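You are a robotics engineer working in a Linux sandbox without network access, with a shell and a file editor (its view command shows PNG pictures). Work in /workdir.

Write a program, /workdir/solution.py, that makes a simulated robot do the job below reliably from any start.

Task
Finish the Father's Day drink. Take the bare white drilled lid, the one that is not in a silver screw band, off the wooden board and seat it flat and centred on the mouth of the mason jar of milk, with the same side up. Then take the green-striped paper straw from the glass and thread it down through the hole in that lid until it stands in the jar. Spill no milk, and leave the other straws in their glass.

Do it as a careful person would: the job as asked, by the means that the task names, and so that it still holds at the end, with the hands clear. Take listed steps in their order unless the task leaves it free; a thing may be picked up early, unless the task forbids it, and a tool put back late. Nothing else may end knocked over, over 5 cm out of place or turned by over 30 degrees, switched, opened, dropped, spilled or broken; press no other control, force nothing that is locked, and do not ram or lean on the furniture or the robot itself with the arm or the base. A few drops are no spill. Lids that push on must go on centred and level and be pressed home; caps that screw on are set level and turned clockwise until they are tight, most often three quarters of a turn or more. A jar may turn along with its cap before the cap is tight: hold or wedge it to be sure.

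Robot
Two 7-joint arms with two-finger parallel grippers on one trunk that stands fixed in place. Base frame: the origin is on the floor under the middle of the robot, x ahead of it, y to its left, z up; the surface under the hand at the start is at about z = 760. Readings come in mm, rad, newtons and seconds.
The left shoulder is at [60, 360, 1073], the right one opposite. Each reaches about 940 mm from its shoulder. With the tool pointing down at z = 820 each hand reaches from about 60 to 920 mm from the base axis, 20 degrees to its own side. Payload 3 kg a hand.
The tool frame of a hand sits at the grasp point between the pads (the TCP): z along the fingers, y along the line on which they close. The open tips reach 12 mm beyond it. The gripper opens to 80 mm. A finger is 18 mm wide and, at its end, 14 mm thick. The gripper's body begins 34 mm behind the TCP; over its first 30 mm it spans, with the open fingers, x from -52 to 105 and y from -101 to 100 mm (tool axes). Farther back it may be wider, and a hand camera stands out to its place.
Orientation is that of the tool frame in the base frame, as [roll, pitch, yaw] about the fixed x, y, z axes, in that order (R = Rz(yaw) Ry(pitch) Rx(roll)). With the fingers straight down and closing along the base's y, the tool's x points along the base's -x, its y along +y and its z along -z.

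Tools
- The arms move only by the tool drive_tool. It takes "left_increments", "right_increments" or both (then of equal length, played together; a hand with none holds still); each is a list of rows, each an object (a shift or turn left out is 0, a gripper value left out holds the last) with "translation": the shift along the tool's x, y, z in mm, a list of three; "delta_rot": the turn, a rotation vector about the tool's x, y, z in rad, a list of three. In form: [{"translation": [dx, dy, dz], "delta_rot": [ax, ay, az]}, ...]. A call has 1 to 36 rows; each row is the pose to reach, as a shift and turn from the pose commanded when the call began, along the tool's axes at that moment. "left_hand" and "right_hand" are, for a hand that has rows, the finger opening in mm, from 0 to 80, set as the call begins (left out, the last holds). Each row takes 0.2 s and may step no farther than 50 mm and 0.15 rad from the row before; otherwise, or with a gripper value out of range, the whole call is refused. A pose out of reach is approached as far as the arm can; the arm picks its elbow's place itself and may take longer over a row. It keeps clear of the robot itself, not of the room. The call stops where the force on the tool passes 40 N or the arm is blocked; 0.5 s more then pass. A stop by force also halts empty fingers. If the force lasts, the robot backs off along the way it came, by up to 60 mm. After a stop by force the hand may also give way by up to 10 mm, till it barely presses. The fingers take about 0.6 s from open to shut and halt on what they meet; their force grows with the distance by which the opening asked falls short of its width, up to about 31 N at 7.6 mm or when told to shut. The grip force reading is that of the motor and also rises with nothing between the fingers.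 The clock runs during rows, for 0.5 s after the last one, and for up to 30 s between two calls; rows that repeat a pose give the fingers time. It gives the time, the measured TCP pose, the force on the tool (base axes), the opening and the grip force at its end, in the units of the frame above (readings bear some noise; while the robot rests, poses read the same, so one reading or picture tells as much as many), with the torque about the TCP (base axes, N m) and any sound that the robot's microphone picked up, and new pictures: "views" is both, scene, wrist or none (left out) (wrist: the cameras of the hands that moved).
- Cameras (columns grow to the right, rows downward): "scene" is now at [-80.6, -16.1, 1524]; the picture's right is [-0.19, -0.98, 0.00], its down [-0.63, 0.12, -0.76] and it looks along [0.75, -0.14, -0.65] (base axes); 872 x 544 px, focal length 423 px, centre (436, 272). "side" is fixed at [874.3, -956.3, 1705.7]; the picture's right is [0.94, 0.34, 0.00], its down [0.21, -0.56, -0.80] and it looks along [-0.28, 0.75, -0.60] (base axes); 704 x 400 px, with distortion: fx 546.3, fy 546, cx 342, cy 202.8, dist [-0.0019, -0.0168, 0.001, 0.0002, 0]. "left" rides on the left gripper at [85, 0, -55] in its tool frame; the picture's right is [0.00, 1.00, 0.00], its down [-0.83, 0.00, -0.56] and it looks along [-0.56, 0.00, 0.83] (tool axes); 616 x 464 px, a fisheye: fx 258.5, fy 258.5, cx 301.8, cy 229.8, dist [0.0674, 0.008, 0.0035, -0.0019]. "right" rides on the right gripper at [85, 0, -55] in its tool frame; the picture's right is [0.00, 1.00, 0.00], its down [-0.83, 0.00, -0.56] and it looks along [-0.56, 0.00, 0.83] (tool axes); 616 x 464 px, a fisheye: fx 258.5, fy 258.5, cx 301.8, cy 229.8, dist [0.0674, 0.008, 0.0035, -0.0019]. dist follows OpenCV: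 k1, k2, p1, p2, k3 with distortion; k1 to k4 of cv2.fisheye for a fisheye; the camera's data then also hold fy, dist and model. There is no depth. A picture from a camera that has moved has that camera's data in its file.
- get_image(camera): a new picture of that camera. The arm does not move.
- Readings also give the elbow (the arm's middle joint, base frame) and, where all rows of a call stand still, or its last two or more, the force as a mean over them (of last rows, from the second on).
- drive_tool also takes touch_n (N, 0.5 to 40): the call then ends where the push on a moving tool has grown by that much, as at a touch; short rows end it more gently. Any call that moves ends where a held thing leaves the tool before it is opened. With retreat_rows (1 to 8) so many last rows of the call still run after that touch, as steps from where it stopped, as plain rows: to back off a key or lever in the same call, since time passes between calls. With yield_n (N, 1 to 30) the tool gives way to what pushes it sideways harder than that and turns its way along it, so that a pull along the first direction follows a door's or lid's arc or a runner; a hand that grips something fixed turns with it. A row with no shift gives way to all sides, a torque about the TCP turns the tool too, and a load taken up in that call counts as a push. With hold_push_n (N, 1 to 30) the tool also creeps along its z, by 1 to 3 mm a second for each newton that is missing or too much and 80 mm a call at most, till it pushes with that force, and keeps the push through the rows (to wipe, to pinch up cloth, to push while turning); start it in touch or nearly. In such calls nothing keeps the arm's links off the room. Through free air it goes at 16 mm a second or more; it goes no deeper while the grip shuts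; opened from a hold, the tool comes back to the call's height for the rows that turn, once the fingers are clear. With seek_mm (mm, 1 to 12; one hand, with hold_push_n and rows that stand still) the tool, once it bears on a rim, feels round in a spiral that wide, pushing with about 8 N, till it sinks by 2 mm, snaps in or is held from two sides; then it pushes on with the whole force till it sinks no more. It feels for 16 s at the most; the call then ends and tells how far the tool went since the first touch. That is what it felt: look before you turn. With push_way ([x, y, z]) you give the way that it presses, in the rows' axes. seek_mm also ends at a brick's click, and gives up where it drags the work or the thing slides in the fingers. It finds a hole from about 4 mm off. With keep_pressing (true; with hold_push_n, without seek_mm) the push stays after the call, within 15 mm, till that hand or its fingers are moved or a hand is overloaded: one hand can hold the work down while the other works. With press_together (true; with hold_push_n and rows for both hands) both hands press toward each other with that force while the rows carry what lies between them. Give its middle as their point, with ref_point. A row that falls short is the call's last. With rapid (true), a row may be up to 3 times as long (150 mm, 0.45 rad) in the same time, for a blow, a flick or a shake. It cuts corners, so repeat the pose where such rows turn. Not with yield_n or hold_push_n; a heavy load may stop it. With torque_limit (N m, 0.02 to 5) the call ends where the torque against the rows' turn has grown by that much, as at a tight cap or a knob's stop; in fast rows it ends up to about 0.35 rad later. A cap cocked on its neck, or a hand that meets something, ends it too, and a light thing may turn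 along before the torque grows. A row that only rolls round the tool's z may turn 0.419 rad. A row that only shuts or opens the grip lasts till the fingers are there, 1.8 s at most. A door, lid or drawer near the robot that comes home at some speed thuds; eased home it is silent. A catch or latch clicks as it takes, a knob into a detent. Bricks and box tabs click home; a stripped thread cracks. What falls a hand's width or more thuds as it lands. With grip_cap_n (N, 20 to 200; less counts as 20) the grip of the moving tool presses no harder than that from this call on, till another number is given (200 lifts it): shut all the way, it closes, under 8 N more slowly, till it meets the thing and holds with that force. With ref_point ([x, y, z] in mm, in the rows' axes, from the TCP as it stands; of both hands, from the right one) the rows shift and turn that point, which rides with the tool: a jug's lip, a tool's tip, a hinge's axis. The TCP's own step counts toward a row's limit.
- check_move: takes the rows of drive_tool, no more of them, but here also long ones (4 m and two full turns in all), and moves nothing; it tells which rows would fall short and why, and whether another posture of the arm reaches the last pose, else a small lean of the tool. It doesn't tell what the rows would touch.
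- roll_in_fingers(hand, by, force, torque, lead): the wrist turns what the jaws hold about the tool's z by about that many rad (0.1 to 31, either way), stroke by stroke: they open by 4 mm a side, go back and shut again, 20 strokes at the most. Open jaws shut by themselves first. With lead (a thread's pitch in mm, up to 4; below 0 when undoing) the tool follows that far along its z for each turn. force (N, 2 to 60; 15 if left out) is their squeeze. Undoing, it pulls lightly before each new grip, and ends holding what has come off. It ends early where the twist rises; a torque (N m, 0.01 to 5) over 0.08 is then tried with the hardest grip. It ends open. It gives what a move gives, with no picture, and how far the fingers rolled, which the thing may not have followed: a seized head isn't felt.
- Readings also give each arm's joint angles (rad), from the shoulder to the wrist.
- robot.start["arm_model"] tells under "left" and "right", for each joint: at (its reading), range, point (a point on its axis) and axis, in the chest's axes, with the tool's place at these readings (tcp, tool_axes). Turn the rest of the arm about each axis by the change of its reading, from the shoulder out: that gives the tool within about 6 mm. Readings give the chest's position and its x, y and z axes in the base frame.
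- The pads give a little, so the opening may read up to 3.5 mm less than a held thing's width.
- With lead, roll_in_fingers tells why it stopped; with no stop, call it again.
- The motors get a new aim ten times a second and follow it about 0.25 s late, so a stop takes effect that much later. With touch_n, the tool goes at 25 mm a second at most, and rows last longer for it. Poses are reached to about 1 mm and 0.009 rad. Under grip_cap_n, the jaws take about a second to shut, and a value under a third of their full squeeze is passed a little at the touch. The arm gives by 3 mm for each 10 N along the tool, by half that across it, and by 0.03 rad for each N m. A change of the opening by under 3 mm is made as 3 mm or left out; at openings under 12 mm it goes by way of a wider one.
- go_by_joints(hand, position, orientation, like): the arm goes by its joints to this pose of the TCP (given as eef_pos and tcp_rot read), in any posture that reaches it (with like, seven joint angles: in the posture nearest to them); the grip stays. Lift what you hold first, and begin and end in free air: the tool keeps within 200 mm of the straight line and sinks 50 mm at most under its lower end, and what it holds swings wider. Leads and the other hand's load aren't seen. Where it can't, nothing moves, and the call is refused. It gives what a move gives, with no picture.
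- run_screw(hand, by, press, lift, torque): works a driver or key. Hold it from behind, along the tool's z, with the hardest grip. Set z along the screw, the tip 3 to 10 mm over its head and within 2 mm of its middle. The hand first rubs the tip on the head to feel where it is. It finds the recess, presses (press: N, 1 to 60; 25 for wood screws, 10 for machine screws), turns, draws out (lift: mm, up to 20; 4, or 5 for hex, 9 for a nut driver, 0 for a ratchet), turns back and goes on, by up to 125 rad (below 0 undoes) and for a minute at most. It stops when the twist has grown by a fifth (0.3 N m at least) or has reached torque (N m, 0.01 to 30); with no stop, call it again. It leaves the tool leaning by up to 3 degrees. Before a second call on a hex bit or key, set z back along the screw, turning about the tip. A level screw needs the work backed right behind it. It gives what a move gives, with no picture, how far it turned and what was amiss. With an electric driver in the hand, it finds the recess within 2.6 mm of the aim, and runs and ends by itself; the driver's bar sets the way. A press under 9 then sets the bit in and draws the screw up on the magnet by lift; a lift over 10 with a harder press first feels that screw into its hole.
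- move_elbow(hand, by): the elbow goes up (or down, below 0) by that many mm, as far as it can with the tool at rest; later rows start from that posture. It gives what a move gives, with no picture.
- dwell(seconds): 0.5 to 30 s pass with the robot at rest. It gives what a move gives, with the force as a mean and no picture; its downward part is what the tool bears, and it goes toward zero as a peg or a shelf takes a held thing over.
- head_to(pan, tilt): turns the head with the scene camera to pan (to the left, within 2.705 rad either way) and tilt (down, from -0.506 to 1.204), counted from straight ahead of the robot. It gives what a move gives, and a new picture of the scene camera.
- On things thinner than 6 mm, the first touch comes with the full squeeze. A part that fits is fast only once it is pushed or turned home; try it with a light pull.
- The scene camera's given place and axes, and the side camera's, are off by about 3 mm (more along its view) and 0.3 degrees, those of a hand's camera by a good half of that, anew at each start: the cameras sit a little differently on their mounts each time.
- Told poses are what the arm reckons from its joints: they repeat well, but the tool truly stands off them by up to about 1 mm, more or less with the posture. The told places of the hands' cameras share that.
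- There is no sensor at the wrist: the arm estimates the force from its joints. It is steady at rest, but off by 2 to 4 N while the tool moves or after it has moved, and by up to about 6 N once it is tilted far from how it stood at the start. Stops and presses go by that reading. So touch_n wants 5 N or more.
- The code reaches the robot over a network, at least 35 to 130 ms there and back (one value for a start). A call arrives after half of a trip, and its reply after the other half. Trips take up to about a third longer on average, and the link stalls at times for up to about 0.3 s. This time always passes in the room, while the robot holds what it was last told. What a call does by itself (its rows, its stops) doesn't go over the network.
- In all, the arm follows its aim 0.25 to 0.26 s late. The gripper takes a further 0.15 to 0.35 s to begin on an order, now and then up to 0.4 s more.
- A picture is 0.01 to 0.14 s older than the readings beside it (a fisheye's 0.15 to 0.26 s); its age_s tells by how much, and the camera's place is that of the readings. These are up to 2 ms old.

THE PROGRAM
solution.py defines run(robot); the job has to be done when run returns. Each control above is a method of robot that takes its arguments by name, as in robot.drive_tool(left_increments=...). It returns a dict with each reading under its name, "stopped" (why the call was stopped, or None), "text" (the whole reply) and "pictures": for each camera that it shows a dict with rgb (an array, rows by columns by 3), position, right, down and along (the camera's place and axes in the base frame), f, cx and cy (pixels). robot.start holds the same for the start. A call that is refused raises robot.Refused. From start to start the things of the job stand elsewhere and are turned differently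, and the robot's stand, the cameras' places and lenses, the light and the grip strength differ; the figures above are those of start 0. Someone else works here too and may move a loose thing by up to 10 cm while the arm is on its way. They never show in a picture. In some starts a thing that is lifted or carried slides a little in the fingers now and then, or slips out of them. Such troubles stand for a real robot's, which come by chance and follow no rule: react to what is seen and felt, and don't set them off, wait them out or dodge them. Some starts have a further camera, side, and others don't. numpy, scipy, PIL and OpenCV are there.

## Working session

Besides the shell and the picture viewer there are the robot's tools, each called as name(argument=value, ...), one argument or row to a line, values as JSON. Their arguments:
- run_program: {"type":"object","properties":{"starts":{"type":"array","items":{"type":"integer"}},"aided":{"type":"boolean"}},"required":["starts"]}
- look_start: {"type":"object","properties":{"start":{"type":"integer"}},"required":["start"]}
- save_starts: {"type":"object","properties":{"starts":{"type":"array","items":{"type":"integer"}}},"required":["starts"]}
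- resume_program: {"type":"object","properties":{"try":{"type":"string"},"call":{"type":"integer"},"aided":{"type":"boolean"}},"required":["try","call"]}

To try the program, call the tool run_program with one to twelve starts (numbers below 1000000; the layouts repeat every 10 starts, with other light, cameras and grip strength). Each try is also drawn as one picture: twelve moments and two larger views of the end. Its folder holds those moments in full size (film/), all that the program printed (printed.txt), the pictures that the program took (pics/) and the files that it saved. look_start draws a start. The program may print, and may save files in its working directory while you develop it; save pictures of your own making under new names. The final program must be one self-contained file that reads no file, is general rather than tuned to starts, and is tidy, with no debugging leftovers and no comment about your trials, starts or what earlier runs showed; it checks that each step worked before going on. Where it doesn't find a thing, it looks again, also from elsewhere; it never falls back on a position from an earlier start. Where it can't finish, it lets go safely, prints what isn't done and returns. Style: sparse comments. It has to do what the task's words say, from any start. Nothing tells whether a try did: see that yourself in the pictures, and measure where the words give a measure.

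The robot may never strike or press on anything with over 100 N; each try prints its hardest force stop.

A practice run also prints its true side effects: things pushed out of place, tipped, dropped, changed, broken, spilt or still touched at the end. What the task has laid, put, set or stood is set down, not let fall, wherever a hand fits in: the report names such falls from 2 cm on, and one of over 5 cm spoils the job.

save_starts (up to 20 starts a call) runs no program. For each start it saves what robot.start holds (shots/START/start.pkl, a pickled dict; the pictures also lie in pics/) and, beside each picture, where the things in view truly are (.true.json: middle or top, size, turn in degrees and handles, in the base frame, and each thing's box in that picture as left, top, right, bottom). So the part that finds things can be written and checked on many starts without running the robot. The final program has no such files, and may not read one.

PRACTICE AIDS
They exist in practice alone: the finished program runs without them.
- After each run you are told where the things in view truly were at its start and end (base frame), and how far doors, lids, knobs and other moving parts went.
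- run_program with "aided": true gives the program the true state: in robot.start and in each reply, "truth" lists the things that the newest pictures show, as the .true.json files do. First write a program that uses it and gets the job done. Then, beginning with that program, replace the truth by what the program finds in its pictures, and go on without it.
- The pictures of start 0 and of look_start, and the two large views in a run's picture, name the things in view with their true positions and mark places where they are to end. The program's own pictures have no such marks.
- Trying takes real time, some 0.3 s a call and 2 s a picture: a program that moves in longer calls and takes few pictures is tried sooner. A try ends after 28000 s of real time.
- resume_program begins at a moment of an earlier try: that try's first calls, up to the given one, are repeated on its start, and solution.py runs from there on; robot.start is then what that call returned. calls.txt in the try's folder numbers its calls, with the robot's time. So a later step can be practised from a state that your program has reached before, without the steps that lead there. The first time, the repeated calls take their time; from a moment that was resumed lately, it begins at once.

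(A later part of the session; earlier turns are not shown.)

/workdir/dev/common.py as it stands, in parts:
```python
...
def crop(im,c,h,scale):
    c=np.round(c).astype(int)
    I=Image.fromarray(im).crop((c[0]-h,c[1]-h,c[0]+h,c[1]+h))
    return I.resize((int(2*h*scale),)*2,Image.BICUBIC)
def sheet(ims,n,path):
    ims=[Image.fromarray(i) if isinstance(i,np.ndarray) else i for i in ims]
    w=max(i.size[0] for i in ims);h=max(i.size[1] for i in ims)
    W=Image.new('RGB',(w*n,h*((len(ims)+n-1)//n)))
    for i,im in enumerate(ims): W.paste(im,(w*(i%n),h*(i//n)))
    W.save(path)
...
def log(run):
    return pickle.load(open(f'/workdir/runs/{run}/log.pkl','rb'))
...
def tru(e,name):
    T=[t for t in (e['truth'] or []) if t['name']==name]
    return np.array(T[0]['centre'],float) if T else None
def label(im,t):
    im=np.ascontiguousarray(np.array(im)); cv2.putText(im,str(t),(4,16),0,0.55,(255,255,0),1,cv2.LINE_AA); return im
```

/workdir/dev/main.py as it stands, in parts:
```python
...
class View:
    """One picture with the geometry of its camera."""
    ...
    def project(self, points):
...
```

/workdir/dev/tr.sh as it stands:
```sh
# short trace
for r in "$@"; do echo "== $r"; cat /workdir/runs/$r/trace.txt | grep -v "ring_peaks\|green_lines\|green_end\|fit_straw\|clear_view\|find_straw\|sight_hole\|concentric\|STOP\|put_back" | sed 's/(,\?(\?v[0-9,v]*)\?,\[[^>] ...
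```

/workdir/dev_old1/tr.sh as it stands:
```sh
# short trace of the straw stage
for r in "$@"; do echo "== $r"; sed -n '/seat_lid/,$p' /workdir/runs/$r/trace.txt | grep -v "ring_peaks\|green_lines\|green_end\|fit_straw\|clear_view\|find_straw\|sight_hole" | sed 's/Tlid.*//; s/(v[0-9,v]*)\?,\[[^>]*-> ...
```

run_program(
  starts=[41,49,43,44,45,46],
  aided=true,
)

```text
start 41: the program ran to its end; ended at 318 s after 193 calls; force stops 0; side effects: none; picture: runs/046_start41/film.png
truly, at the start (base frame, mm): drilled jar lid middle [650.0, 220.0, 795.0], turned -90.0 degrees; mason jar middle [604.0, -231.0, 821.0], turned -24.0 degrees; paper straw middle [952.0, -176.0, 858.0], turned -156.0 degrees; bottle cap middle [610.0, -380.0, 977.0], turned -105.0 degrees; original almond milk bottle middle [610.0, -380.0, 871.0], turned -105.0 degrees; screw band middle [753.0, 133.0, 801.0], turned -15.0 degrees; pine backing board middle [691.0, 290.0, 776.0], turned -90.0 degrees; pilot-holed jar lid middle [753.0, 133.0, 796.0], turned -15.0 degrees; centre punch middle [766.0, -298.0, 765.0], turned -15.0 degrees; clippers handle middle [763.0, -150.0, 765.0], turned to 20.0 degrees (shut 0.0, open 20.0)
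truly, at the end (base frame, mm): drilled jar lid middle [602.0, -230.0, 882.0], turned 164.0 degrees; mason jar middle [603.0, -231.0, 821.0], turned -23.0 degrees; paper straw middle [603.0, -230.0, 863.0], turned -67.0 degrees; bottle cap middle [610.0, -380.0, 977.0], turned -105.0 degrees; original almond milk bottle middle [610.0, -380.0, 871.0], turned -105.0 degrees; chalk marker middle [632.0, 581.0, 768.0], turned -86.0 degrees
truly, parts that move: clippers handle turns from 0 (shut) to 20 (open) degrees: 20 at the start, 20 to 20 on the way, 20 at the end; kitchen scale tare button slides from 0 (shut) to 2 (open) mm: -0 at the start, -0 to -0 on the way, -0 at the end; drill chuck turns from 0 (shut) to 360 (open) degrees: -0 at the start, -0 to -0 on the way, -0 at the end; drill trigger slides from 0 (shut) to 7 (open) mm: -0 at the start, -0 to -0 on the way, -0 at the end; drill speed switch slides from 0 (shut) to 9 (open) mm: 0 at the start, 0 to 0 on the way, 0 at the end; drill direction switch slides from -4 (shut) to 4 (open) mm: 4 at the start, 4 to 4 on the way, 4 at the end
t=318 pics=48 real=507

start 49: the program ran to its end; ended at 220 s after 125 calls; force stops 0; side effects: none; picture: runs/046_start49/film.png
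truly, at the start (base frame, mm): drilled jar lid middle [650.0, 170.0, 795.0], turned -90.0 degrees; mason jar middle [680.0, -78.0, 821.0], turned 109.0 degrees; paper straw middle [952.0, -226.0, 858.0], turned -156.0 degrees; bottle cap middle [610.0, -430.0, 977.0], turned -105.0 degrees; original almond milk bottle middle [610.0, -430.0, 871.0], turned -105.0 degrees; pine backing board middle [691.0, 240.0, 776.0], turned -90.0 degrees; screw band middle [753.0, 83.0, 801.0], turned -15.0 degrees; pilot-holed jar lid middle [753.0, 83.0, 796.0], turned -15.0 degrees; drill chuck middle [853.0, 94.0, 796.0], turned to -0.0 degrees (shut 0.0, open 360.0); clippers handle middle [763.0, -200.0, 765.0], turned to 20.0 degrees (shut 0.0, open 20.0); centre punch middle [766.0, -348.0, 765.0], turned -15.0 degrees; wire clippers middle [799.0, -212.0, 765.0], turned 70.0 degrees
truly, at the end (base frame, mm): drilled jar lid middle [681.0, -78.0, 882.0], turned -87.0 degrees; mason jar middle [680.0, -78.0, 821.0], turned 109.0 degrees; paper straw middle [681.0, -79.0, 863.0], turned -68.0 degrees; bottle cap middle [610.0, -430.0, 977.0], turned -105.0 degrees; original almond milk bottle middle [610.0, -430.0, 871.0], turned -105.0 degrees; chalk marker middle [632.0, 531.0, 768.0], turned -86.0 degrees
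truly, parts that move: drill chuck turns from 0 (shut) to 360 (open) degrees: -0 at the start, -0 to -0 on the way, -0 at the end; clippers handle turns from 0 (shut) to 20 (open) degrees: 20 at the start, 20 to 20 on the way, 20 at the end; drill speed switch slides from 0 (shut) to 9 (open) mm: 0 at the start, 0 to 0 on the way, 0 at the end; drill direction switch slides from -4 (shut) to 4 (open) mm: 4 at the start, 4 to 4 on the way, 4 at the end; drill trigger slides from 0 (shut) to 7 (open) mm: -0 at the start, -0 to -0 on the way, -0 at the end; kitchen scale tare button slides from 0 (shut) to 2 (open) mm: -0 at the start, -0 to -0 on the way, -0 at the end
t=220 pics=36 real=368

start 43: the program ran to its end; ended at 201 s after 114 calls; force stops 0; side effects: none; picture: runs/046_start43/film.png
truly, at the start (base frame, mm): drilled jar lid middle [600.0, 170.0, 795.0], turned -90.0 degrees; mason jar middle [515.0, -103.0, 821.0], turned 158.0 degrees; paper straw middle [902.0, -226.0, 858.0], turned -156.0 degrees; bottle cap middle [560.0, -430.0, 977.0], turned -105.0 degrees; original almond milk bottle middle [560.0, -430.0, 871.0], turned -105.0 degrees; pine backing board middle [641.0, 240.0, 776.0], turned -90.0 degrees; screw band middle [703.0, 83.0, 801.0], turned -15.0 degrees; pilot-holed jar lid middle [703.0, 83.0, 796.0], turned -15.0 degrees; clippers handle middle [713.0, -200.0, 765.0], turned to 20.0 degrees (shut 0.0, open 20.0); centre punch middle [716.0, -348.0, 765.0], turned -15.0 degrees; wire clippers middle [749.0, -212.0, 765.0], turned 70.0 degrees; drill chuck middle [803.0, 94.0, 796.0], turned to -0.0 degrees (shut 0.0, open 360.0)
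truly, at the end (base frame, mm): drilled jar lid middle [515.0, -102.0, 882.0], turned -90.0 degrees; mason jar middle [515.0, -103.0, 821.0], turned 158.0 degrees; paper straw middle [515.0, -102.0, 863.0], turned -68.0 degrees; bottle cap middle [560.0, -430.0, 977.0], turned -105.0 degrees; original almond milk bottle middle [560.0, -430.0, 871.0], turned -105.0 degrees; chalk marker middle [582.0, 531.0, 768.0], turned -86.0 degrees; tall chalkboard sticker middle [541.0, 610.0, 761.0], turned -94.0 degrees; marker cap middle [632.0, 535.0, 768.0], turned -86.0 degrees
truly, parts that move: clippers handle turns from 0 (shut) to 20 (open) degrees: 20 at the start, 20 to 20 on the way, 20 at the end; drill chuck turns from 0 (shut) to 360 (open) degrees: -0 at the start, -0 to -0 on the way, -0 at the end; drill speed switch slides from 0 (shut) to 9 (open) mm: 0 at the start, 0 to 0 on the way, 0 at the end; drill trigger slides from 0 (shut) to 7 (open) mm: -0 at the start, -0 to -0 on the way, -0 at the end; drill direction switch slides from -4 (shut) to 4 (open) mm: 4 at the start, 4 to 4 on the way, 4 at the end; kitchen scale tare button slides from 0 (shut) to 2 (open) mm: -0 at the start, -0 to -0 on the way, -0 at the end
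t=200 pics=32 real=318

start 44: the program ran to its end; ended at 455 s after 204 calls; force stops 0; side effects: none; picture: runs/046_start44/film.png
truly, at the start (base frame, mm): drilled jar lid middle [550.0, 220.0, 795.0], turned -90.0 degrees; mason jar middle [525.0, -175.0, 821.0], turned -49.0 degrees; paper straw middle [852.0, -176.0, 858.0], turned -156.0 degrees; bottle cap middle [510.0, -380.0, 977.0], turned -105.0 degrees; original almond milk bottle middle [510.0, -380.0, 871.0], turned -105.0 degrees; screw band middle [653.0, 133.0, 801.0], turned -15.0 degrees; pilot-holed jar lid middle [653.0, 133.0, 796.0], turned -15.0 degrees; drill chuck middle [753.0, 144.0, 796.0], turned to -0.0 degrees (shut 0.0, open 360.0); pine backing board middle [591.0, 290.0, 776.0], turned -90.0 degrees; drill speed switch middle [815.0, 81.0, 794.0], slid to 0.0 (shut 0.0, open 9.0); drill trigger middle [842.0, 156.0, 795.0], slid to -0.0 (shut 0.0, open 7.0); drill direction switch middle [849.0, 131.0, 798.0], slid to 4.0 (shut -4.0, open 4.0); cordless drill middle [868.0, 155.0, 794.0], turned 153.0 degrees; battery pack middle [916.0, 238.0, 794.0], turned 153.0 degrees
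truly, at the end (base frame, mm): drilled jar lid middle [486.0, -2.0, 762.0], turned 120.0 degrees; mason jar middle [525.0, -175.0, 821.0], turned -49.0 degrees; paper straw middle [852.0, -176.0, 858.0], turned -156.0 degrees; bottle cap middle [510.0, -380.0, 977.0], turned -105.0 degrees; original almond milk bottle middle [510.0, -380.0, 871.0], turned -105.0 degrees; chalk marker middle [532.0, 581.0, 768.0], turned -86.0 degrees; pine backing board middle [591.0, 290.0, 776.0], turned -90.0 degrees; marker cap middle [582.0, 585.0, 768.0], turned -86.0 degrees; kitchen scale tare button middle [664.0, -520.0, 779.0], slid to -0.0 (shut 0.0, open 2.0)
truly, parts that move: drill chuck turns from 0 (shut) to 360 (open) degrees: -0 at the start, -0 to -0 on the way, -0 at the end; drill speed switch slides from 0 (shut) to 9 (open) mm: 0 at the start, 0 to 0 on the way, 0 at the end; drill trigger slides from 0 (shut) to 7 (open) mm: -0 at the start, -0 to -0 on the way, -0 at the end; drill direction switch slides from -4 (shut) to 4 (open) mm: 4 at the start, 4 to 4 on the way, 4 at the end; kitchen scale tare button slides from 0 (shut) to 2 (open) mm: -0 at the start, -0 to -0 on the way, -0 at the end; clippers handle turns from 0 (shut) to 20 (open) degrees: 20 at the start, 20 to 20 on the way, 20 at the end
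Not done: the lid is not seated and the straw is not in the jar (the lid would not sit centred on the jar)
t=455 pics=63 real=610

start 45: the program ran to its end; ended at 177 s after 99 calls; force stops 0; side effects: none; picture: runs/046_start45/film.png
truly, at the start (base frame, mm): drilled jar lid middle [600.0, 170.0, 795.0], turned -90.0 degrees; mason jar middle [512.0, -81.0, 821.0], turned 7.0 degrees; paper straw middle [902.0, -226.0, 858.0], turned -156.0 degrees; bottle cap middle [560.0, -430.0, 977.0], turned -105.0 degrees; original almond milk bottle middle [560.0, -430.0, 871.0], turned -105.0 degrees; clippers handle middle [713.0, -200.0, 765.0], turned to 20.0 degrees (shut 0.0, open 20.0); wire clippers middle [749.0, -212.0, 765.0], turned 70.0 degrees; centre punch middle [716.0, -348.0, 765.0], turned -15.0 degrees; paper straw middle [903.0, -194.0, 859.0], turned 110.0 degrees; screw band middle [703.0, 83.0, 801.0], turned -15.0 degrees; pine backing board middle [641.0, 240.0, 776.0], turned -90.0 degrees; pilot-holed jar lid middle [703.0, 83.0, 796.0], turned -15.0 degrees; paper straw middle [937.0, -227.0, 859.0], turned -70.0 degrees; paper straw middle [938.0, -194.0, 858.0], turned 24.0 degrees; drill chuck middle [803.0, 94.0, 796.0], turned to -0.0 degrees (shut 0.0, open 360.0); straw glass middle [920.0, -210.0, 813.0], turned -90.0 degrees
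truly, at the end (base frame, mm): drilled jar lid middle [513.0, -81.0, 882.0], turned -90.0 degrees; mason jar middle [512.0, -81.0, 821.0], turned 7.0 degrees; paper straw middle [513.0, -81.0, 863.0], turned -68.0 degrees; bottle cap middle [560.0, -430.0, 977.0], turned -105.0 degrees; original almond milk bottle middle [560.0, -430.0, 871.0], turned -105.0 degrees; chalk marker middle [582.0, 531.0, 768.0], turned -86.0 degrees; tall chalkboard sticker middle [541.0, 610.0, 761.0], turned -94.0 degrees; marker cap middle [632.0, 535.0, 768.0], turned -86.0 degrees
truly, parts that move: clippers handle turns from 0 (shut) to 20 (open) degrees: 20 at the start, 20 to 20 on the way, 20 at the end; drill chuck turns from 0 (shut) to 360 (open) degrees: -0 at the start, -0 to -0 on the way, -0 at the end; drill speed switch slides from 0 (shut) to 9 (open) mm: 0 at the start, 0 to 0 on the way, 0 at the end; drill trigger slides from 0 (shut) to 7 (open) mm: -0 at the start, -0 to -0 on the way, -0 at the end; drill direction switch slides from -4 (shut) to 4 (open) mm: 4 at the start, 4 to 4 on the way, 4 at the end; kitchen scale tare button slides from 0 (shut) to 2 (open) mm: -0 at the start, -0 to -0 on the way, -0 at the end
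t=177 pics=35 real=291

start 46: the program ran to its end; ended at 158 s after 86 calls; force stops 0; side effects: none; picture: runs/046_start46/film.png
truly, at the start (base frame, mm): drilled jar lid middle [600.0, 220.0, 795.0], turned -90.0 degrees; mason jar middle [495.0, -94.0, 821.0], turned -82.0 degrees; paper straw middle [902.0, -176.0, 858.0], turned -156.0 degrees; bottle cap middle [560.0, -380.0, 977.0], turned -105.0 degrees; original almond milk bottle middle [560.0, -380.0, 871.0], turned -105.0 degrees; centre punch middle [716.0, -298.0, 765.0], turned -15.0 degrees; clippers handle middle [713.0, -150.0, 765.0], turned to 20.0 degrees (shut 0.0, open 20.0); wire clippers middle [749.0, -162.0, 765.0], turned 70.0 degrees
truly, at the end (base frame, mm): drilled jar lid middle [495.0, -95.0, 882.0], turned -90.0 degrees; mason jar middle [495.0, -94.0, 821.0], turned -82.0 degrees; paper straw middle [495.0, -95.0, 863.0], turned -68.0 degrees; bottle cap middle [560.0, -380.0, 977.0], turned -105.0 degrees; original almond milk bottle middle [560.0, -380.0, 871.0], turned -105.0 degrees; chalk marker middle [582.0, 581.0, 768.0], turned -86.0 degrees; pine backing board middle [641.0, 290.0, 776.0], turned -90.0 degrees
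truly, parts that move: clippers handle turns from 0 (shut) to 20 (open) degrees: 20 at the start, 20 to 20 on the way, 20 at the end; drill chuck turns from 0 (shut) to 360 (open) degrees: -0 at the start, -0 to -0 on the way, -0 at the end; drill speed switch slides from 0 (shut) to 9 (open) mm: 0 at the start, 0 to 0 on the way, 0 at the end; drill trigger slides from 0 (shut) to 7 (open) mm: -0 at the start, -0 to -0 on the way, -0 at the end; drill direction switch slides from -4 (shut) to 4 (open) mm: 4 at the start, 4 to 4 on the way, 4 at the end; kitchen scale tare button slides from 0 (shut) to 2 (open) mm: -0 at the start, -0 to -0 on the way, -0 at the end
t=158 pics=32 real=261
```

```bash
cd /workdir && bash dev/tr.sh 046_start44 | head -70; bash dev/tr.sh 046_start41 | cut -c1-130 | head -70
```

```text
== 046_start44

 10.4 pinpoint: (,left,[ 525. -173.5 868. ],jar_from_above) -> [ 524.7 -175.6 868. ] 
 13.6 find_jar: () -> None Tjar=[525.0, -175.0, 821.0]/0
 27.4 pinpoint: (,left,[549. 219.5 795. ],lid_from_above) -> [549.6 219.4 795. ] 
 27.4 find_lid: () -> [549.6 219.4 795. ] Tlid=[550.0, 220.0, 795.0]/0
 44.1 short left [549.6 219.4 800. ] at [549.3 219.4 805.3] F [0.2, -0.8, 2.1] call 17
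 47.0 pick_lid: (,left,[549.6 219.4 795. ],-1.57) -> [-0. 0. 10.6] Tlid=[550.0, 220.0, 795.0]/0
 49.7 short left [ 524.7 -175.6 899.6] at [530.4 -81.9 908.5] F [-0.3, -0.7, 0.9] call 20
 49.7 move_lid: (,left,[ 524.7 -175.6 882. ],[-0. 0. 10.6]) -> False Tlid=[550.0, 220.0, 795.0]/0
 71.8 pinpoint: (,left,[538.5 -34. 762. ],lid_from_above) -> [538.5 -35.2 762. ] 
 71.8 find_lid: () -> [538.5 -35.2 762. ] Tlid=[550.0, 220.0, 795.0]/0
 85.0 pick_lid: (,left,[538.5 -35.2 762. ],-1.57) -> None Tlid=[485.0, -2.0, 762.0]/180
 107.2 pinpoint: (,left,[484.5 -1. 762. ],lid_from_above) -> [484.9 -2.1 762. ] 
 107.2 find_lid: () -> [484.9 -2.1 762. ] Tlid=[485.0, -2.0, 762.0]/180
 127.5 short left [484.9 -2.1 767. ] at [484.7 -2.1 772.3] F [0.1, -1.5, 2.9] call 54
 130.6 pick_lid: (,left,[484.9 -2.1 762. ],0.00) -> [-0.2 0. 10.6] Tlid=[485.0, -2.0, 762.0]/180
 131.8 short left [ 524.7 -175.4 899.6] at [485.2 -2. 823.8] F [0.1, -1.0, 1.1] call 57
 131.8 move_lid: (,left,[ 524.7 -175.6 882. ],[-0.2 0. 10.6]) -> False Tlid=[485.0, -2.0, 762.0]/180
 152.9 pinpoint: (,left,[484.5 -1. 762. ],lid_from_above) -> [484.4 -2.2 762. ] 
 152.9 find_lid: () -> [484.4 -2.2 762. ] Tlid=[485.0, -2.0, 762.0]/180
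 173.1 short left [484.4 -2.2 767. ] at [483.9 -2.2 772.4] F [-0.1, -2.1, 2.9] call 75
 175.9 pick_lid: (,left,[484.4 -2.2 762. ],0.00) -> None Tlid=[484.0, -3.0, 762.0]/180
 197.4 pinpoint: (,left,[484.5 -2.5 762. ],lid_from_above) -> [484.4 -3.5 762. ] 
 197.4 find_lid: () -> [484.4 -3.5 762. ] Tlid=[484.0, -3.0, 762.0]/180
 215.5 short left [484.4 -3.5 767. ] at [484.5 -3.6 772.3] F [-0.8, -0.9, 2.2] call 95
 218.6 pick_lid: (,left,[484.4 -3.5 762. ],-3.14) -> [-0.2 0. 10.6] Tlid=[485.0, -4.0, 762.0]/180
 219.5 short left [ 524.7 -175.3 899.6] at [484.8 -2.7 823.3] F [-0.5, -0.7, 0.1] call 98
 219.5 move_lid: (,left,[ 524.7 -175.6 882. ],[-0.2 0. 10.6]) -> False Tlid=[485.0, -4.0, 762.0]/180
 244.3 pinpoint: (,left,[484.5 2. 762. ],lid_from_above) -> [485.4 0.1 762. ] 
 244.3 find_lid: () -> [485.4 0.1 762. ] Tlid=[485.0, -4.0, 762.0]/180
 262.8 short left [485.4 0.1 767. ] at [485.5 0.3 772.4] F [-1.2, -0.3, 3.4] call 116
 265.6 pick_lid: (,left,[485.4 0.1 762. ],-3.14) -> [-0.1 0. 10.6] Tlid=[485.0, 0.0, 762.0]/180
 266.5 short left [ 524.7 -175.5 899.6] at [484.6 0. 816.7] F [0.2, -1.6, 0.6] call 119
 266.5 move_lid: (,left,[ 524.7 -175.6 882. ],[-0.1 0. 10.6]) -> False Tlid=[485.0, 0.0, 762.0]/180
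 291.2 pinpoint: (,left,[484.5 2. 762. ],lid_from_above) -> [484.5 -0.2 762. ] 
 291.2 find_lid: () -> [484.5 -0.2 762. ] Tlid=[485.0, 0.0, 762.0]/180
 309.6 short left [484.5 -0.2 767. ] at [484.3 0. 772.5] F [-1.6, -0.9, 1.0] call 137
 312.5 pick_lid: (,left,[484.5 -0.2 762. ],-3.14) -> None Tlid=[485.0, -1.0, 762.0]/180
 337.4 pinpoint: (,left,[486. -1. 762.],lid_from_above) -> [484.7 -1.8 762. ] 
 337.4 find_lid: () -> [484.7 -1.8 762. ] Tlid=[485.0, -1.0, 762.0]/180
 356.6 short left [484.7 -1.8 767. ] at [484.6 -1.4 772.6] F [0.5, -0.7, 2.1] call 157
 359.5 pick_lid: (,left,[484.7 -1.8 762. ],-0.79) -> None Tlid=[484.0, -2.0, 762.0]/180
 381.1 pinpoint: (,left,[484.5 -2.5 762. ],lid_from_above) -> [483.2 -3.7 762. ] 
 381.1 find_lid: () -> [483.2 -3.7 762. ] Tlid=[484.0, -2.0, 762.0]/180
 398.6 short left [483.2 -3.7 767. ] at [483.4 -4. 772.3] F [-0.8, -1.2, 2.9] call 177
 401.7 pick_lid: (,left,[483.2 -3.7 762. ],-2.36) -> [-0.2 0. 10.6] Tlid=[484.0, -3.0, 762.0]/180
 403.2 short left [ 524.7 -175.4 899.6] at [482.5 -2.9 904.4] F [-0.7, -0.2, -0.8] call 180
 403.2 move_lid: (,left,[ 524.7 -175.6 882. ],[-0.2 0. 10.6]) -> False Tlid=[484.0, -2.0, 762.0]/180
 426.3 pinpoint: (,left,[484.5 -1. 762. ],lid_from_above) -> [483.8 -2.8 762. ] 
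 426.3 find_lid: () -> [483.8 -2.8 762. ] Tlid=[484.0, -2.0, 762.0]/180
 443.4 short left [483.8 -2.8 767. ] at [483.4 -3.2 772.4] F [-0.5, -0.5, 1.2] call 198
 446.3 pick_lid: (,left,[483.8 -2.8 762. ],-2.36) -> [-0.9 0. 10.6] Tlid=[485.0, -2.0, 762.0]/180
 447.1 short left [ 524.7 -174.7 899.6] at [483.5 -2.2 817.2] F [0.7, -1.8, 0.0] call 201
 447.1 move_lid: (,left,[ 524.7 -175.6 882. ],[-0.9 0. 10.6]) -> False Tlid=[486.0, -2.0, 762.0]/180
== 046_start41

 12.0 pinpoint: (,right,[ 603. -232. 868.],jar_from_above) -> [ 602.3 -231.7 868. ] 
 14.1 find_jar: () -> None Tjar=[604.0, -231.0, 821.0]/0
 28.7 pinpoint: (,left,[651. 219.5 795. ],lid_from_above) -> [649.2 220.6 795. ] 
 28.7 find_lid: () -> [649.2 220.6 795. ] Tlid=[650.0, 220.0, 795.0]/0
 44.9 short left [649.2 220.6 800. ] at [649.6 220.8 804.8] F [-0.4, 0.8, 0.5] call 18
 48.0 pick_lid: (,left,[649.2 220.6 795. ],-1.57) -> [ 0.6 0. 10.6] Tlid=[649.0, 220.0, 795.0]/0
 51.9 short left [605.5 176.3 765.6] at [605.5 176.3 805.2] F [-1.7, -0.9, 2.1] call 22
 54.4 move_lid: (,left,[604.9 176.9 795. ],[ 0.6 0. 10.6]) -> True Tlid=[606.0, 176.0, 795.0]/0
 75.1 pinpoint: (,right,[606. 174.5 795. ],lid_from_above) -> [604.2 174.7 795. ] 
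 75.1 find_lid: () -> [604.2 174.7 795. ] Tlid=[606.0, 176.0, 795.0]/0
 91.9 short right [604.2 174.7 800. ] at [603.2 174.7 804.3] F [-1.7, 0.1, 2.9] call 40
 95.4 pick_lid: (,right,[604.2 174.7 795. ],0.00) -> [ 0.5 0. 10.6] Tlid=[606.0, 175.0, 795.0]/0
 99.5 jar_shift -> 1.00 Tjar=[604.0, -231.0, 821.0]/0
 101.5 short right [ 601.5 -231.8 852.6] at [ 602.4 -232.1 893.4] F [-0.9, 0.1, 1.6] call 45
 104.0 move_lid: (,right,[ 602.3 -231.7 882. ],[ 0.5 0. 10.6]) -> True Tlid=[603.0, -233.0, 882.0]/0
 115.8 pinpoint: (,right,[ 602.3 -231.7 882. ],lid_from_above) -> [ 601.2 -233.5 882. ] 
 127.6 pick_lid: (,right,[ 601.2 -233.5 882. ],-1.57) -> [ 0.2 0. 10.6] Tlid=[602.0, -233.0, 882.0]/1
 129.6 jar_shift -> 0.71 Tjar=[603.0, -231.0, 821.0]/0
 131.9 short right [ 603.3 -232.1 852.6] at [ 602.8 -232.1 891.6] F [-0.7, -0.1, 0.5] call 60
 134.2 move_lid: (,right,[ 602.3 -231.7 882. ],[ 0.2 0. 10.6]) -> True Tlid=[603.0, -231.0, 882.0]/0
 146.2 pinpoint: (,right,[ 602.3 -231.7 882. ],lid_from_above) -> [ 601.3 -231.6 882. ] 
 146.2 run: () -> [ 601.3 -231.6 882. ] 
 167.3 study: (,[ 911.9 -190.1 941.1],[ 0.419 0.116 -0.901]) -> ([ 913.6 -190.4 944.1],[ 0.4 0.152 -0.904]) 
 167.3 in_jar: (,[ 913.6 -190.4 944.1],[ 0.4 0.152 -0.904]) -> False Tjar=[603.0, -231.0, 821.0]/0
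 266.9 pinch: () -> True 
 272.8 draw_straw: (,[ 913.6 -190.4 944.1],[ 0.4 0.152 -0.904]) -> True Tstraw=[604.0, -234.0, 1026.0]/0
 272.8 sight_straw: () -> ([ 603.8 -235.5 926.1],[ 0.002 0.002 -1. ],(v31,v32)) Tstraw=[604.0, -234.0, 1025.0]/0
 276.6 sight_straw: () -> ([ 602.9 -233.4 894.4],[ 0.001 0.003 -1. ],(v33,v34)) Tstraw=[603.0, -232.0, 994.0]/0
 276.6 aim_straw: (,(0,0)) -> ([ 602.7 -230.1 1068.5],A,v33) Tstraw=[603.0, -232.0, 994.0]/0
 278.8 pattern_shift (A,A) -> 2.50 
 280.4 probe_hole: (,[ 602.7 -230.1 1068.5],A,v33) -> False 
 280.4 sight_straw: () -> ([ 603.6 -231.9 902.1],[ 0.002 0.005 -1. ],(v36,v37)) Tstraw=[604.0, -231.0, 1002.0]/0
 280.4 aim_straw: (,(0,0)) -> ([ 602.4 -229.7 1071.5],A,v36) Tstraw=[604.0, -231.0, 1002.0]/0
 283.2 pattern_shift (A,A) -> 8.75 
 284.8 probe_hole: (,[ 602.4 -229.7 1071.5],A,v36) -> False 
 284.8 sight_straw: () -> ([ 602.8 -233.5 915.1],[ 0.001 -0.009 -1. ],(v39,v40)) Tstraw=[603.0, -231.0, 1015.0]/0
 284.8 aim_straw: (,(0,0.90)) -> ([ 602.4 -229.5 1061.9],A,v39) Tstraw=[603.0, -231.0, 1015.0]/0
 287.6 pattern_shift (A,A) -> 1.00 
 291.0 sight_straw: () -> ([ 601.3 -231.6 886.7],[-0.009 0.005 -1. ],(v42,v43)) Tstraw=[602.0, -230.0, 966.0]/1
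 291.0 probe_hole: (,[ 602.4 -229.5 1061.9],A,v39) -> True 
 291.0 feed_straw: () -> ([ 602.4 -229.5 1061.9],A) Tstraw=[602.0, -230.0, 966.0]/1
 302.6 stand_straw: (,[ 602.4 -229.5 1061.9],A) -> None Tstraw=[603.0, -230.0, 863.0]/0
 315.9 study: (,[ 602.5 -232.8 962. ],[-0. -0. -1.]) -> ([ 602.4 -230.4 960.5],[-0.001 0.004 -1. ]) 
 315.9 in_jar: (,[ 602.4 -230.4 960.5],[-0.001 0.004 -1. ]) -> True Tjar=[603.0, -231.0, 821.0]/0
 315.9 run: () -> None 
```

View /workdir/runs/046_start44/film.png

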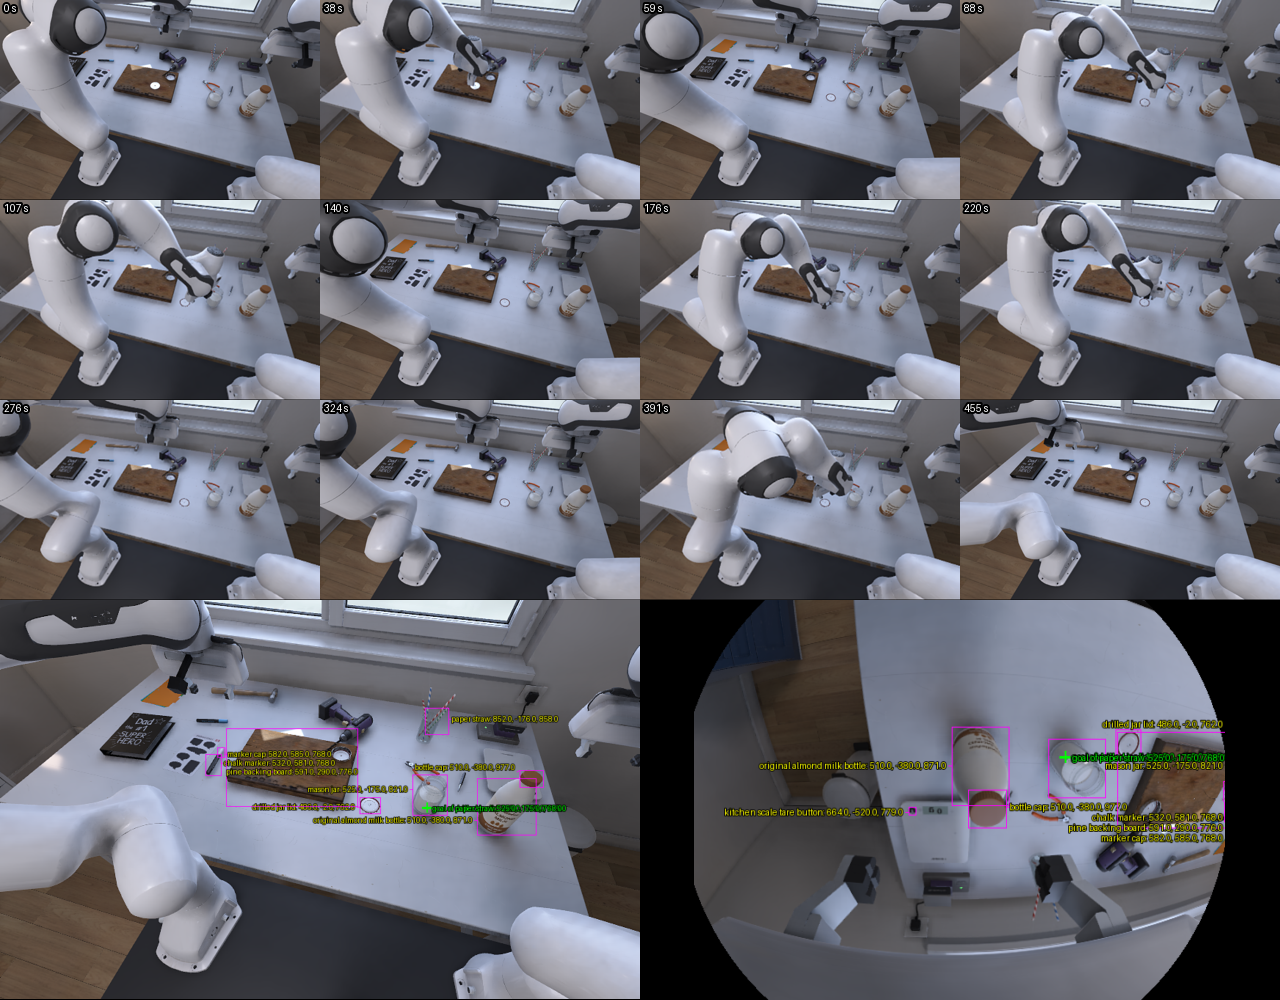

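```bash
cd /workdir/dev && grep -n "STOP" ../runs/046_start44/trace.txt | cut -c1-130 | head -12; cat > e19.py <<'EOF'
from common import *
from main import *
L=log('046_start44')
ims=[]
for i,e in enumerate(L[:32]):
    lid=tru(e,'drilled jar lid')
    if lid is None or e['tag'] not in ('pinpoint','pick_lid'): continue
    v=View(e['pic']); c=v.project(lid); d=np.linalg.norm(v.eye-lid)
    h=int(50*258/d)
    ims.append(label(crop(e['pic']['rgb'],c,h,300/(2*h)),'%d %s'%(i,e['tag'])))
sheet(ims[:18],6,'/workdir/pics/a.png')
print([t for t in L[20]['truth'] if 'lid' in t['name']])
EOF
python3 e19.py
```

```text
20:  44.1 STOP stopped in row 11 (left hand): the force on the tool changed by as muc
23:  49.7 STOP stopped in row 10 (left hand): the held thing left the tool; the comma
47: 127.5 STOP stopped in row 9 (left hand): the force on the tool changed by as much
50: 131.8 STOP stopped in row 2 (left hand): the held thing left the tool; the comman
63: 173.1 STOP stopped in row 8 (left hand): the force on the tool changed by as much
76: 215.5 STOP stopped in row 8 (left hand): the force on the tool changed by as much
79: 219.5 STOP stopped in row 2 (left hand): the held thing left the tool; the comman
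92: 262.8 STOP stopped in row 9 (left hand): the force on the tool changed by as much
95: 266.5 STOP stopped in row 2 (left hand): the held thing left the tool; the comman
108: 309.6 STOP stopped in row 9 (left hand): the force on the tool changed by as much
121: 356.6 STOP stopped in row 9 (left hand): the force on the tool changed by as much
134: 398.6 STOP stopped in row 10 (left hand): the force on the tool changed by as muc
[{'name': 'drilled jar lid', 'centre': [485.0, -2.0, 762.0], 'size': [68.0, 68.0, 4.0], 'yaw': 128.0, 'tilt': 180, 'foot_top_z': [760.0, 764.0]}, {'name': 'pilot-holed jar lid', 'centre': [653.0, 133.0, 796.0], 'size': [68.0, 68.0, 4.0], 'yaw': -15.0, 'tilt': 180, 'foot_top_z': [794.0, 798.0]}]
```

View /workdir/pics/a.png

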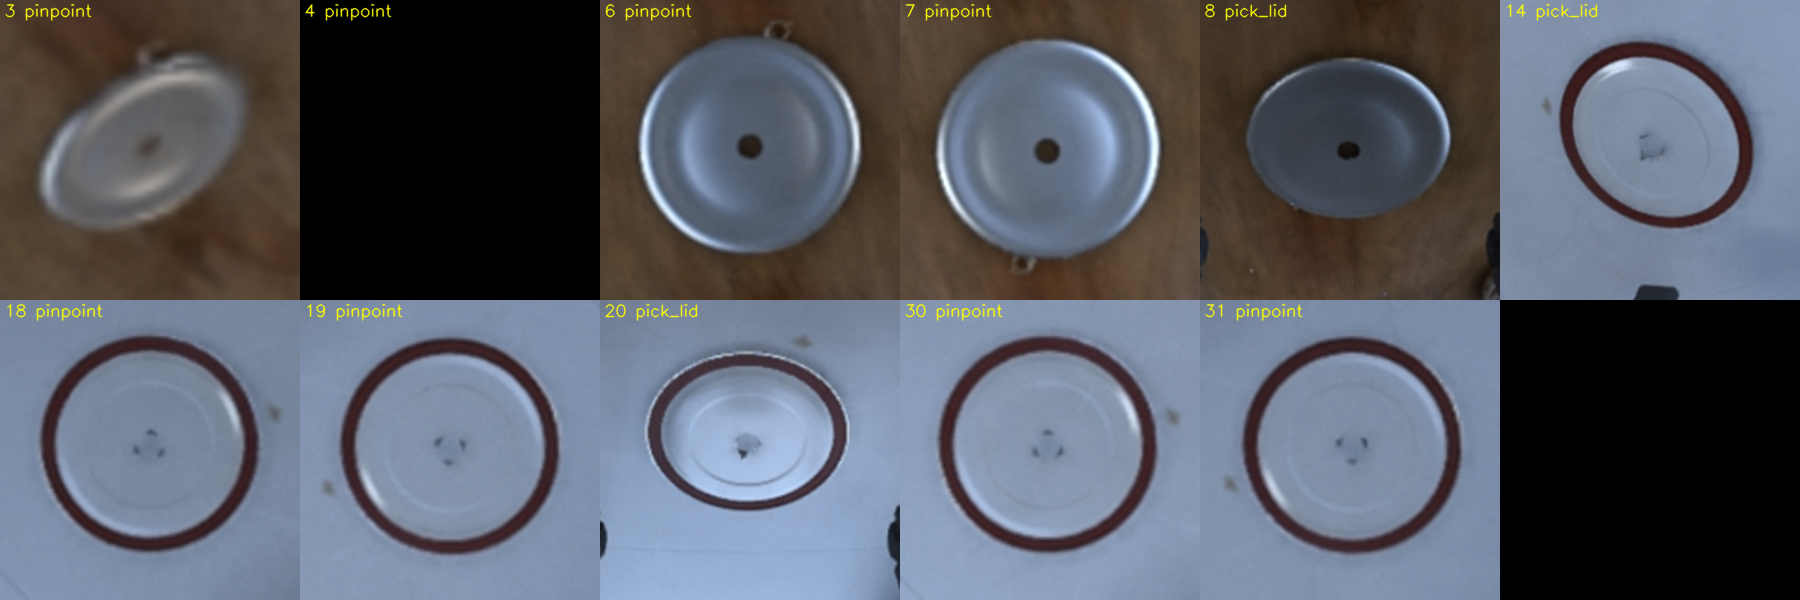

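```bash
cd /workdir && for r in runs/0[23]* runs/04*; do [ -f $r/trace.txt ] || continue; n=$(grep -c "held thing left" $r/trace.txt); [ $n -gt 0 ] && { echo "$r $n"; grep -A1 "held thing left" $r/trace.txt | cut -c1-140 | head -4; }; done; grep -l "held thing left" runs/*/printed.txt; ls runs | sed -n '30,200p' | tr '\n' ' '; bash dev/tr.sh 046_start49 046_start43 | grep -v sight_straw | cut -c1-120
```

```text
runs/039_start49 1
  47.5 STOP stopped in row 5 (left hand): the held thing left the tool; the comman
  47.5   short left [679.6 -78.9 899.6] at [654.3 126.  910. ] F [1.2, 0.2, -1.8] call 21
runs/046_start44 6
  49.7 STOP stopped in row 10 (left hand): the held thing left the tool; the comma
  49.7   short left [ 524.7 -175.6  899.6] at [530.4 -81.9 908.5] F [-0.3, -0.7, 0.9] call 20
--
 131.8 STOP stopped in row 2 (left hand): the held thing left the tool; the comman
runs/004_start0/printed.txt
runs/005_start0/printed.txt
runs/005_start2/printed.txt
runs/017_start22/printed.txt
runs/017_start23/printed.txt
runs/017_start24/printed.txt
runs/017_start26/printed.txt
runs/017_start27/printed.txt
runs/017_start28/printed.txt
runs/017_start29/printed.txt
runs/018_start28/printed.txt
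runs/019_start21/printed.txt
runs/021_start28/printed.txt
runs/022_start22/printed.txt
runs/022_start23/printed.txt
runs/022_start24/printed.txt
runs/022_start26/printed.txt
runs/022_start27/printed.txt
013_start20 013_start21 013_start22 014_start20 014_start21 015_start21 016_start21 017_start21 017_start22 017_start23 017_start24 017_start25 017_start26 017_start27 017_start28 017_start29 018_start28 019_start21 020_start21 021_start28 022_start22 022_start23 022_start24 022_start25 022_start26 022_start27 022_start29 023_start0 023_start2 023_start20 023_start21 023_start25 023_start4 024_start0 024_start22 024_start23 024_start28 025_start0 026_start0 026_start22 026_start23 026_start28 027_start0 027_start24 027_start26 027_start27 027_start28 027_start29 028_start0 028_start24 029_start22 029_start23 029_start26 029_start27 029_start28 030_start0 030_start21 030_start22 030_start23 030_start24 030_start25 030_start26 030_start27 030_start28 030_start29 031_start2 031_start21 031_start25 032_start25 033_start21 033_start25 033_start28 034_start25 035_start21 035_start24 035_start28 035_start29 036_start30 036_start31 036_start32 036_start33 036_start36 036_start37 037_start31 038_start21 039_start40 039_start41 039_start42 039_start48 039_start49 040_start49 041_start49 042_start49 043_start49 044_start49 045_start40 045_start41 045_start42 046_start41 046_start43 046_start44 046_start45 046_start46 046_start49 == 046_start49

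 10.8 pinpoint: (,left,[679.5 -80.5 868. ],jar_from_above) -> [679.4 -78.4 868. ] 
 13.6 find_jar: () -> None Tjar=[680.0, -78.0, 821.0]/0
 27.3 pinpoint: (,left,[648. 167. 795.],lid_from_above) -> [649.3 169.5 795. ] 
 27.3 find_lid: () -> [649.3 169.5 795. ] Tlid=[650.0, 170.0, 795.0]/0
 43.4 short left [649.3 169.5 800. ] at [649.3 169.2 805.4] F [0.5, 0.9, -1.2] call 17
 46.3 pick_lid: (,left,[649.3 169.5 795. ],-1.57) -> [ 0.3 0. 10.6] Tlid=[649.0, 170.0, 795.0]/0
 49.3 jar_shift -> 1.00 Tjar=[680.0, -78.0, 821.0]/0
 51.8 short left [678.6 -78.8 852.6] at [680.1 -78.6 892.3] F [1.4, 1.6, -0.1] call 22
 54.4 move_lid: (,left,[679.4 -78.4 882. ],[ 0.3 0. 10.6]) -> True Tlid=[679.0, -77.0, 882.0]/0
 65.0 pinpoint: (,left,[679.4 -78.4 882. ],lid_from_above) -> [678.2 -77.5 882. ] 
 76.7 pick_lid: (,left,[678.2 -77.5 882. ],-1.57) -> [-0. 0. 10.6] Tlid=[679.0, -77.0, 882.0]/0
 78.3 jar_shift -> 1.50 Tjar=[680.0, -78.0, 821.0]/0
 80.6 short left [680.4 -78.8 852.6] at [680.6 -78.8 891.7] F [1.0, 0.7, 0.2] call 37
 83.2 move_lid: (,left,[679.4 -78.4 882. ],[-0. 0. 10.6]) -> True Tlid=[681.0, -78.0, 882.0]/0
 94.1 pinpoint: (,left,[679.4 -78.4 882. ],lid_from_above) -> [680.2 -78.8 882. ] 
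 94.1 run: () -> [680.2 -78.8 882. ] 
 118.6 study: (,[ 915.6 -240.9 942.6],[ 0.434 0.132 -0.891]) -> ([ 917.1 -238.4 944.8],[ 0.408 0.132 -0.904]) 
 118.6 in_jar: (,[ 917.1 -238.4 944.8],[ 0.408 0.132 -0.904]) -> False Tjar=[680.0, -78.0, 821.0]/0
 177.0 pinch: () -> True 
 183.4 draw_straw: (,[ 917.1 -238.4 944.8],[ 0.408 0.132 -0.904]) -> True Tstraw=[684.0, -92.0, 1016.0]/0
 184.8 aim_straw: (,(0,0)) -> ([ 681.2 -73.3 1080.6],A,v27) Tstraw=[681.0, -78.0, 1000.0]/0
 188.1 pattern_shift (A,A) -> 0.00 
 191.4 probe_hole: (,[ 681.2 -73.3 1080.6],A,v27) -> True 
 191.4 feed_straw: () -> ([ 681.2 -73.3 1080.6],A) Tstraw=[681.0, -79.0, 955.0]/0
 203.3 stand_straw: (,[ 681.2 -73.3 1080.6],A) -> None Tstraw=[681.0, -79.0, 863.0]/0
 216.7 study: (,[684. -85.9 962. ],[-0. -0. -1.]) -> ([684.6 -78. 961. ],[ 0.002 -0.022 -1. ]) 
 216.7 in_jar: (,[684.6 -78. 961. ],[ 0.002 -0.022 -1. ]) -> True Tjar=[680.0, -78.0, 821.0]/0
 216.7 run: () -> None 
== 046_start43

 10.3 pinpoint: (,left,[ 511.5 -104.5 868. ],jar_from_above) -> [ 514.3 -103.9 868. ] 
 13.3 find_jar: () -> None Tjar=[515.0, -103.0, 821.0]/0
 27.1 pinpoint: (,left,[598.5 170. 795. ],lid_from_above) -> [599.8 168.9 795. ] 
 27.1 find_lid: () -> [599.8 168.9 795. ] Tlid=[600.0, 170.0, 795.0]/0
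 43.2 short left [599.8 168.9 800. ] at [600. 169. 805.3] F [1.2, -0.5, 1.5] call 17
 46.8 pick_lid: (,left,[599.8 168.9 795. ],-1.57) -> [-0.2 0. 10.6] Tlid=[600.0, 170.0, 795.0]/0
 50.1 jar_shift -> 0.71 Tjar=[515.0, -103.0, 821.0]/0
 52.4 short left [ 514.3 -103.6 852.6] at [ 514.7 -103.4 892.2] F [0.8, -0.5, 1.3] call 22
 55.0 move_lid: (,left,[ 514.3 -103.9 882. ],[-0.2 0. 10.6]) -> True Tlid=[515.0, -103.0, 882.0]/0
 65.4 pinpoint: (,left,[ 514.3 -103.9 882. ],lid_from_above) -> [ 514.5 -103.9 882. ] 
 65.4 run: () -> [ 514.5 -103.9 882. ] 
 90.4 study: (,[ 864.6 -238.4 944.9],[ 0.406 0.129 -0.905]) -> ([ 864.5 -239. 946.9],[ 0.403 0.134 -0.905]) 
 90.4 in_jar: (,[ 864.5 -239. 946.9],[ 0.403 0.134 -0.905]) -> False Tjar=[515.0, -103.0, 821.0]/0
 156.6 pinch: () -> True 
 162.8 draw_straw: (,[ 864.5 -239. 946.9],[ 0.403 0.134 -0.905]) -> True Tstraw=[516.0, -110.0, 1022.0]/1
 164.4 aim_straw: (,(0,0)) -> ([ 515. -98.7 1072.2],A,v23) Tstraw=[514.0, -103.0, 994.0]/1
 167.0 pattern_shift (A,A) -> 1.75 
 172.0 probe_hole: (,[ 515. -98.7 1072.2],A,v23) -> True 
 172.0 feed_straw: () -> ([ 515. -98.7 1072.2],A) Tstraw=[514.0, -102.0, 957.0]/0
 184.2 stand_straw: (,[ 515. -98.7 1072.2],A) -> None Tstraw=[515.0, -102.0, 863.0]/0
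 197.7 study: (,[ 516.4 -106. 962. ],[-0. -0. -1.]) -> ([ 516.3 -101.4 960. ],[ 0.004 -0.007 -1. ]) 
 197.7 in_jar: (,[ 516.3 -101.4 960. ],[ 0.004 -0.007 -1. ]) -> True Tjar=[515.0, -103.0, 821.0]/0
 197.7 run: () -> None 
```

```bash
cd /workdir && grep -h "(5\.\|(4\.\|(6\." runs/046_*/trace.txt | sed 's/.*-> [-0-9.]* *(/(/; s/) (/|/g' | cut -c1-420; for r in 017_start22 017_start23 018_start28 019_start21 021_start28 022_start22 022_start27; do echo == $r; grep -B1 -A1 "held thing left" runs/$r/printed.txt | cut -c1-170 | head -5; done
```

```text
(6.8 0.1|6.1 0.7|6.1 0.2|6.1 0.0|6.1 0.2|6.1 0.1|6.1 0.0|6.5 0.0|6.5 0.0|6.1 1.9|6.1 0.1|6.1 0.2|6.1 0.1|6.1 0.1|6.1 0.0|6.1 0.3|6.5 0.1|6.5 0.0|6.1 1.8|6.1 0.7|6.1 0.1|6.1 0.6|6.1 0.2|6.1 0.0|6.1 0.0|6.1 0.1|6.1 0.0|6.1 0.1|6.1 0.0|6.1 0.0|6.1 0.1|5.7 0.1|5.7 0.2|5.3 0.7|5.3 1.4)
(6.8 0.1|5.8 0.8|6.1 0.7|6.1 0.1|6.1 0.2|6.1 0.0|6.1 0.0|6.1 0.2|6.1 0.0|6.1 0.0|6.5 0.1|6.8 0.1|6.1 0.4|5.8 0.0|5.8 0.0|5.8 0.0|5.8 0.1|5.4 0.9|5.4 1.1)
(5.9 0.5|5.9 0.0|5.9 0.1|5.9 0.1|5.9 0.0|5.9 0.1|5.5 0.1|5.5 0.9|5.5 1.0)
(5.9 0.2|5.9 0.7|5.9 0.4|5.6 0.4|5.6 1.8)
(5.8 1.2|5.8 1.2|5.8 0.7|5.8 0.0|5.8 0.4|5.8 0.1|5.8 0.1|6.0 0.1|6.0 0.1|6.1 0.7|6.1 0.0|6.5 0.0|6.8 0.0|5.8 0.8|5.8 0.6|5.7 0.2|5.5 1.2)
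== 017_start22
held 64.5 20.1 ([549.0, 220.0, 820.0], -90.0, 0) 805.5
  off left [ 405. -183. 1030.] by 58.7 0.287 [-0.7 -0.3 -1. ] stopped in row 16 (left hand): the held thing left the tool; the commanded pose is now the
held 62.4 0.0 ([424.0, 288.0, 762.0], 164.0, 0)
== 017_start23
held 64.4 20.9 ([599.0, 170.0, 820.0], -94.0, 0) 806.9
  off left [ 599.  170. 1030.] by 48.7 0.007 [-2.   1.1 -0.1] stopped in row 7 (left hand): the held thing left the tool; the commanded pose is now the 
held 61.6 0.1 ([586.0, 169.0, 795.0], -109.0, 0)
== 018_start28
  off left [560. 240. 818.] by 7.6 0.002 [-0.4  1.4 -0.8] stopped in row 9 (left hand): the held thing left the tool; the commanded pose is now the 
62 0 15 [(64.6, 17.9), (1, 12, 0), (0, 11, 0), (0, 12, 0), (0, 11, 0), (2, 23, 0), 'LOST']
  off left [560. 280. 818.] by 0.4 0.003 [-0.9 -0.4 -0.7] stopped in row 11 (left hand): the held thing left the tool; the commanded pose is now the
62 0 0 [(66.5, 21.1), (0, 11, 0), (-3, 23, 0), 'LOST']
  off left [560. 280. 818.] by 8.7 0.003 [-1.9 -0.3 -0.7] stopped in row 8 (left hand): the held thing left the tool; the commanded pose is now the 
== 019_start21
62 0 15 [(63.4, 17.1), (1, 14, 73), (1, 14, 72), (1, 14, 71), (1, 14, 71), (1, 14, 71), (1, 14, 71)]
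  off left [560. 240. 808.] by 6.2 0.007 [0.9 0.7 0.7] stopped in row 10 (left hand): the held thing left the tool; the commanded pose is now the
62 0 0 [(61.9, 0.1), (27, 40, 34), 'LOST']
== 021_start28
regrip 65.3 16.9 [0.7 1.7 0.5] (1, -1, -5, 1)
  off left [561. 300. 812.] by 0.4 0.004 [-0.5  0.  -1.9] stopped in row 7 (left hand): the held thing left the tool; th
[(2, -1, -5, 1), (1, 0, -5, 0), (1, 0, -4, 0), (1, 0, -5, 0), (1, 0, -5, 0), (1, -1, -5, 0), (1, 0, -5, 0), (1, -1, -5, 0), (1, -1, -5, 0), (1, 0, -5, 0), (1, 0, 17, 0), 
--
regrip 65.3 16.1 [0.3 0.4 0.6] (0, 0, -5, 0)
== 022_start22
  off left [470.  98. 830.] by 15.9 0.002 [-0.3  0.8 -1.4] stopped in row 3 (left hand): the held thing left the tool; th
  off left [550. 220. 830.] by 132.3 0.002 [-0.8  1.  -0.8] stopped in row 1 (left hand): the held thing left the tool; th
[(20.4,), (0, 0, -5, 0, -90), (2, (6, -1, -7, 7, -91)), 'LOST'] 2
  off left [550. 220. 830.] by 0.4 0.003 [-0.3  1.1 -1. ] stopped in row 7 (left hand): the held thing left the tool; th
[(3.1,), (-12, -6, -14, 22, -78), (4, (-22, -15, 13, 48, -76)), 'LOST'] 4
== 022_start27
  off left [600. 270. 830.] by 0.9 0.003 [-1.  -0.1 -1.3] stopped in row 5 (left hand): the held thing left the tool; th
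[(37.4,), (0, 0, -5, 0, -90), (15, (12, -11, 36, 0, -90)), 'LOST'] 15
  off left [520.  48. 830.] by 0.4 0.003 [ 1.6 -2.2 -2.1] stopped in row 5 (left hand): the held thing left the tool; th
[(37.2,), (0, 0, -5, 0, -90), (3, (145, -30, 34, 0, -89)), 'LOST'] 3
```

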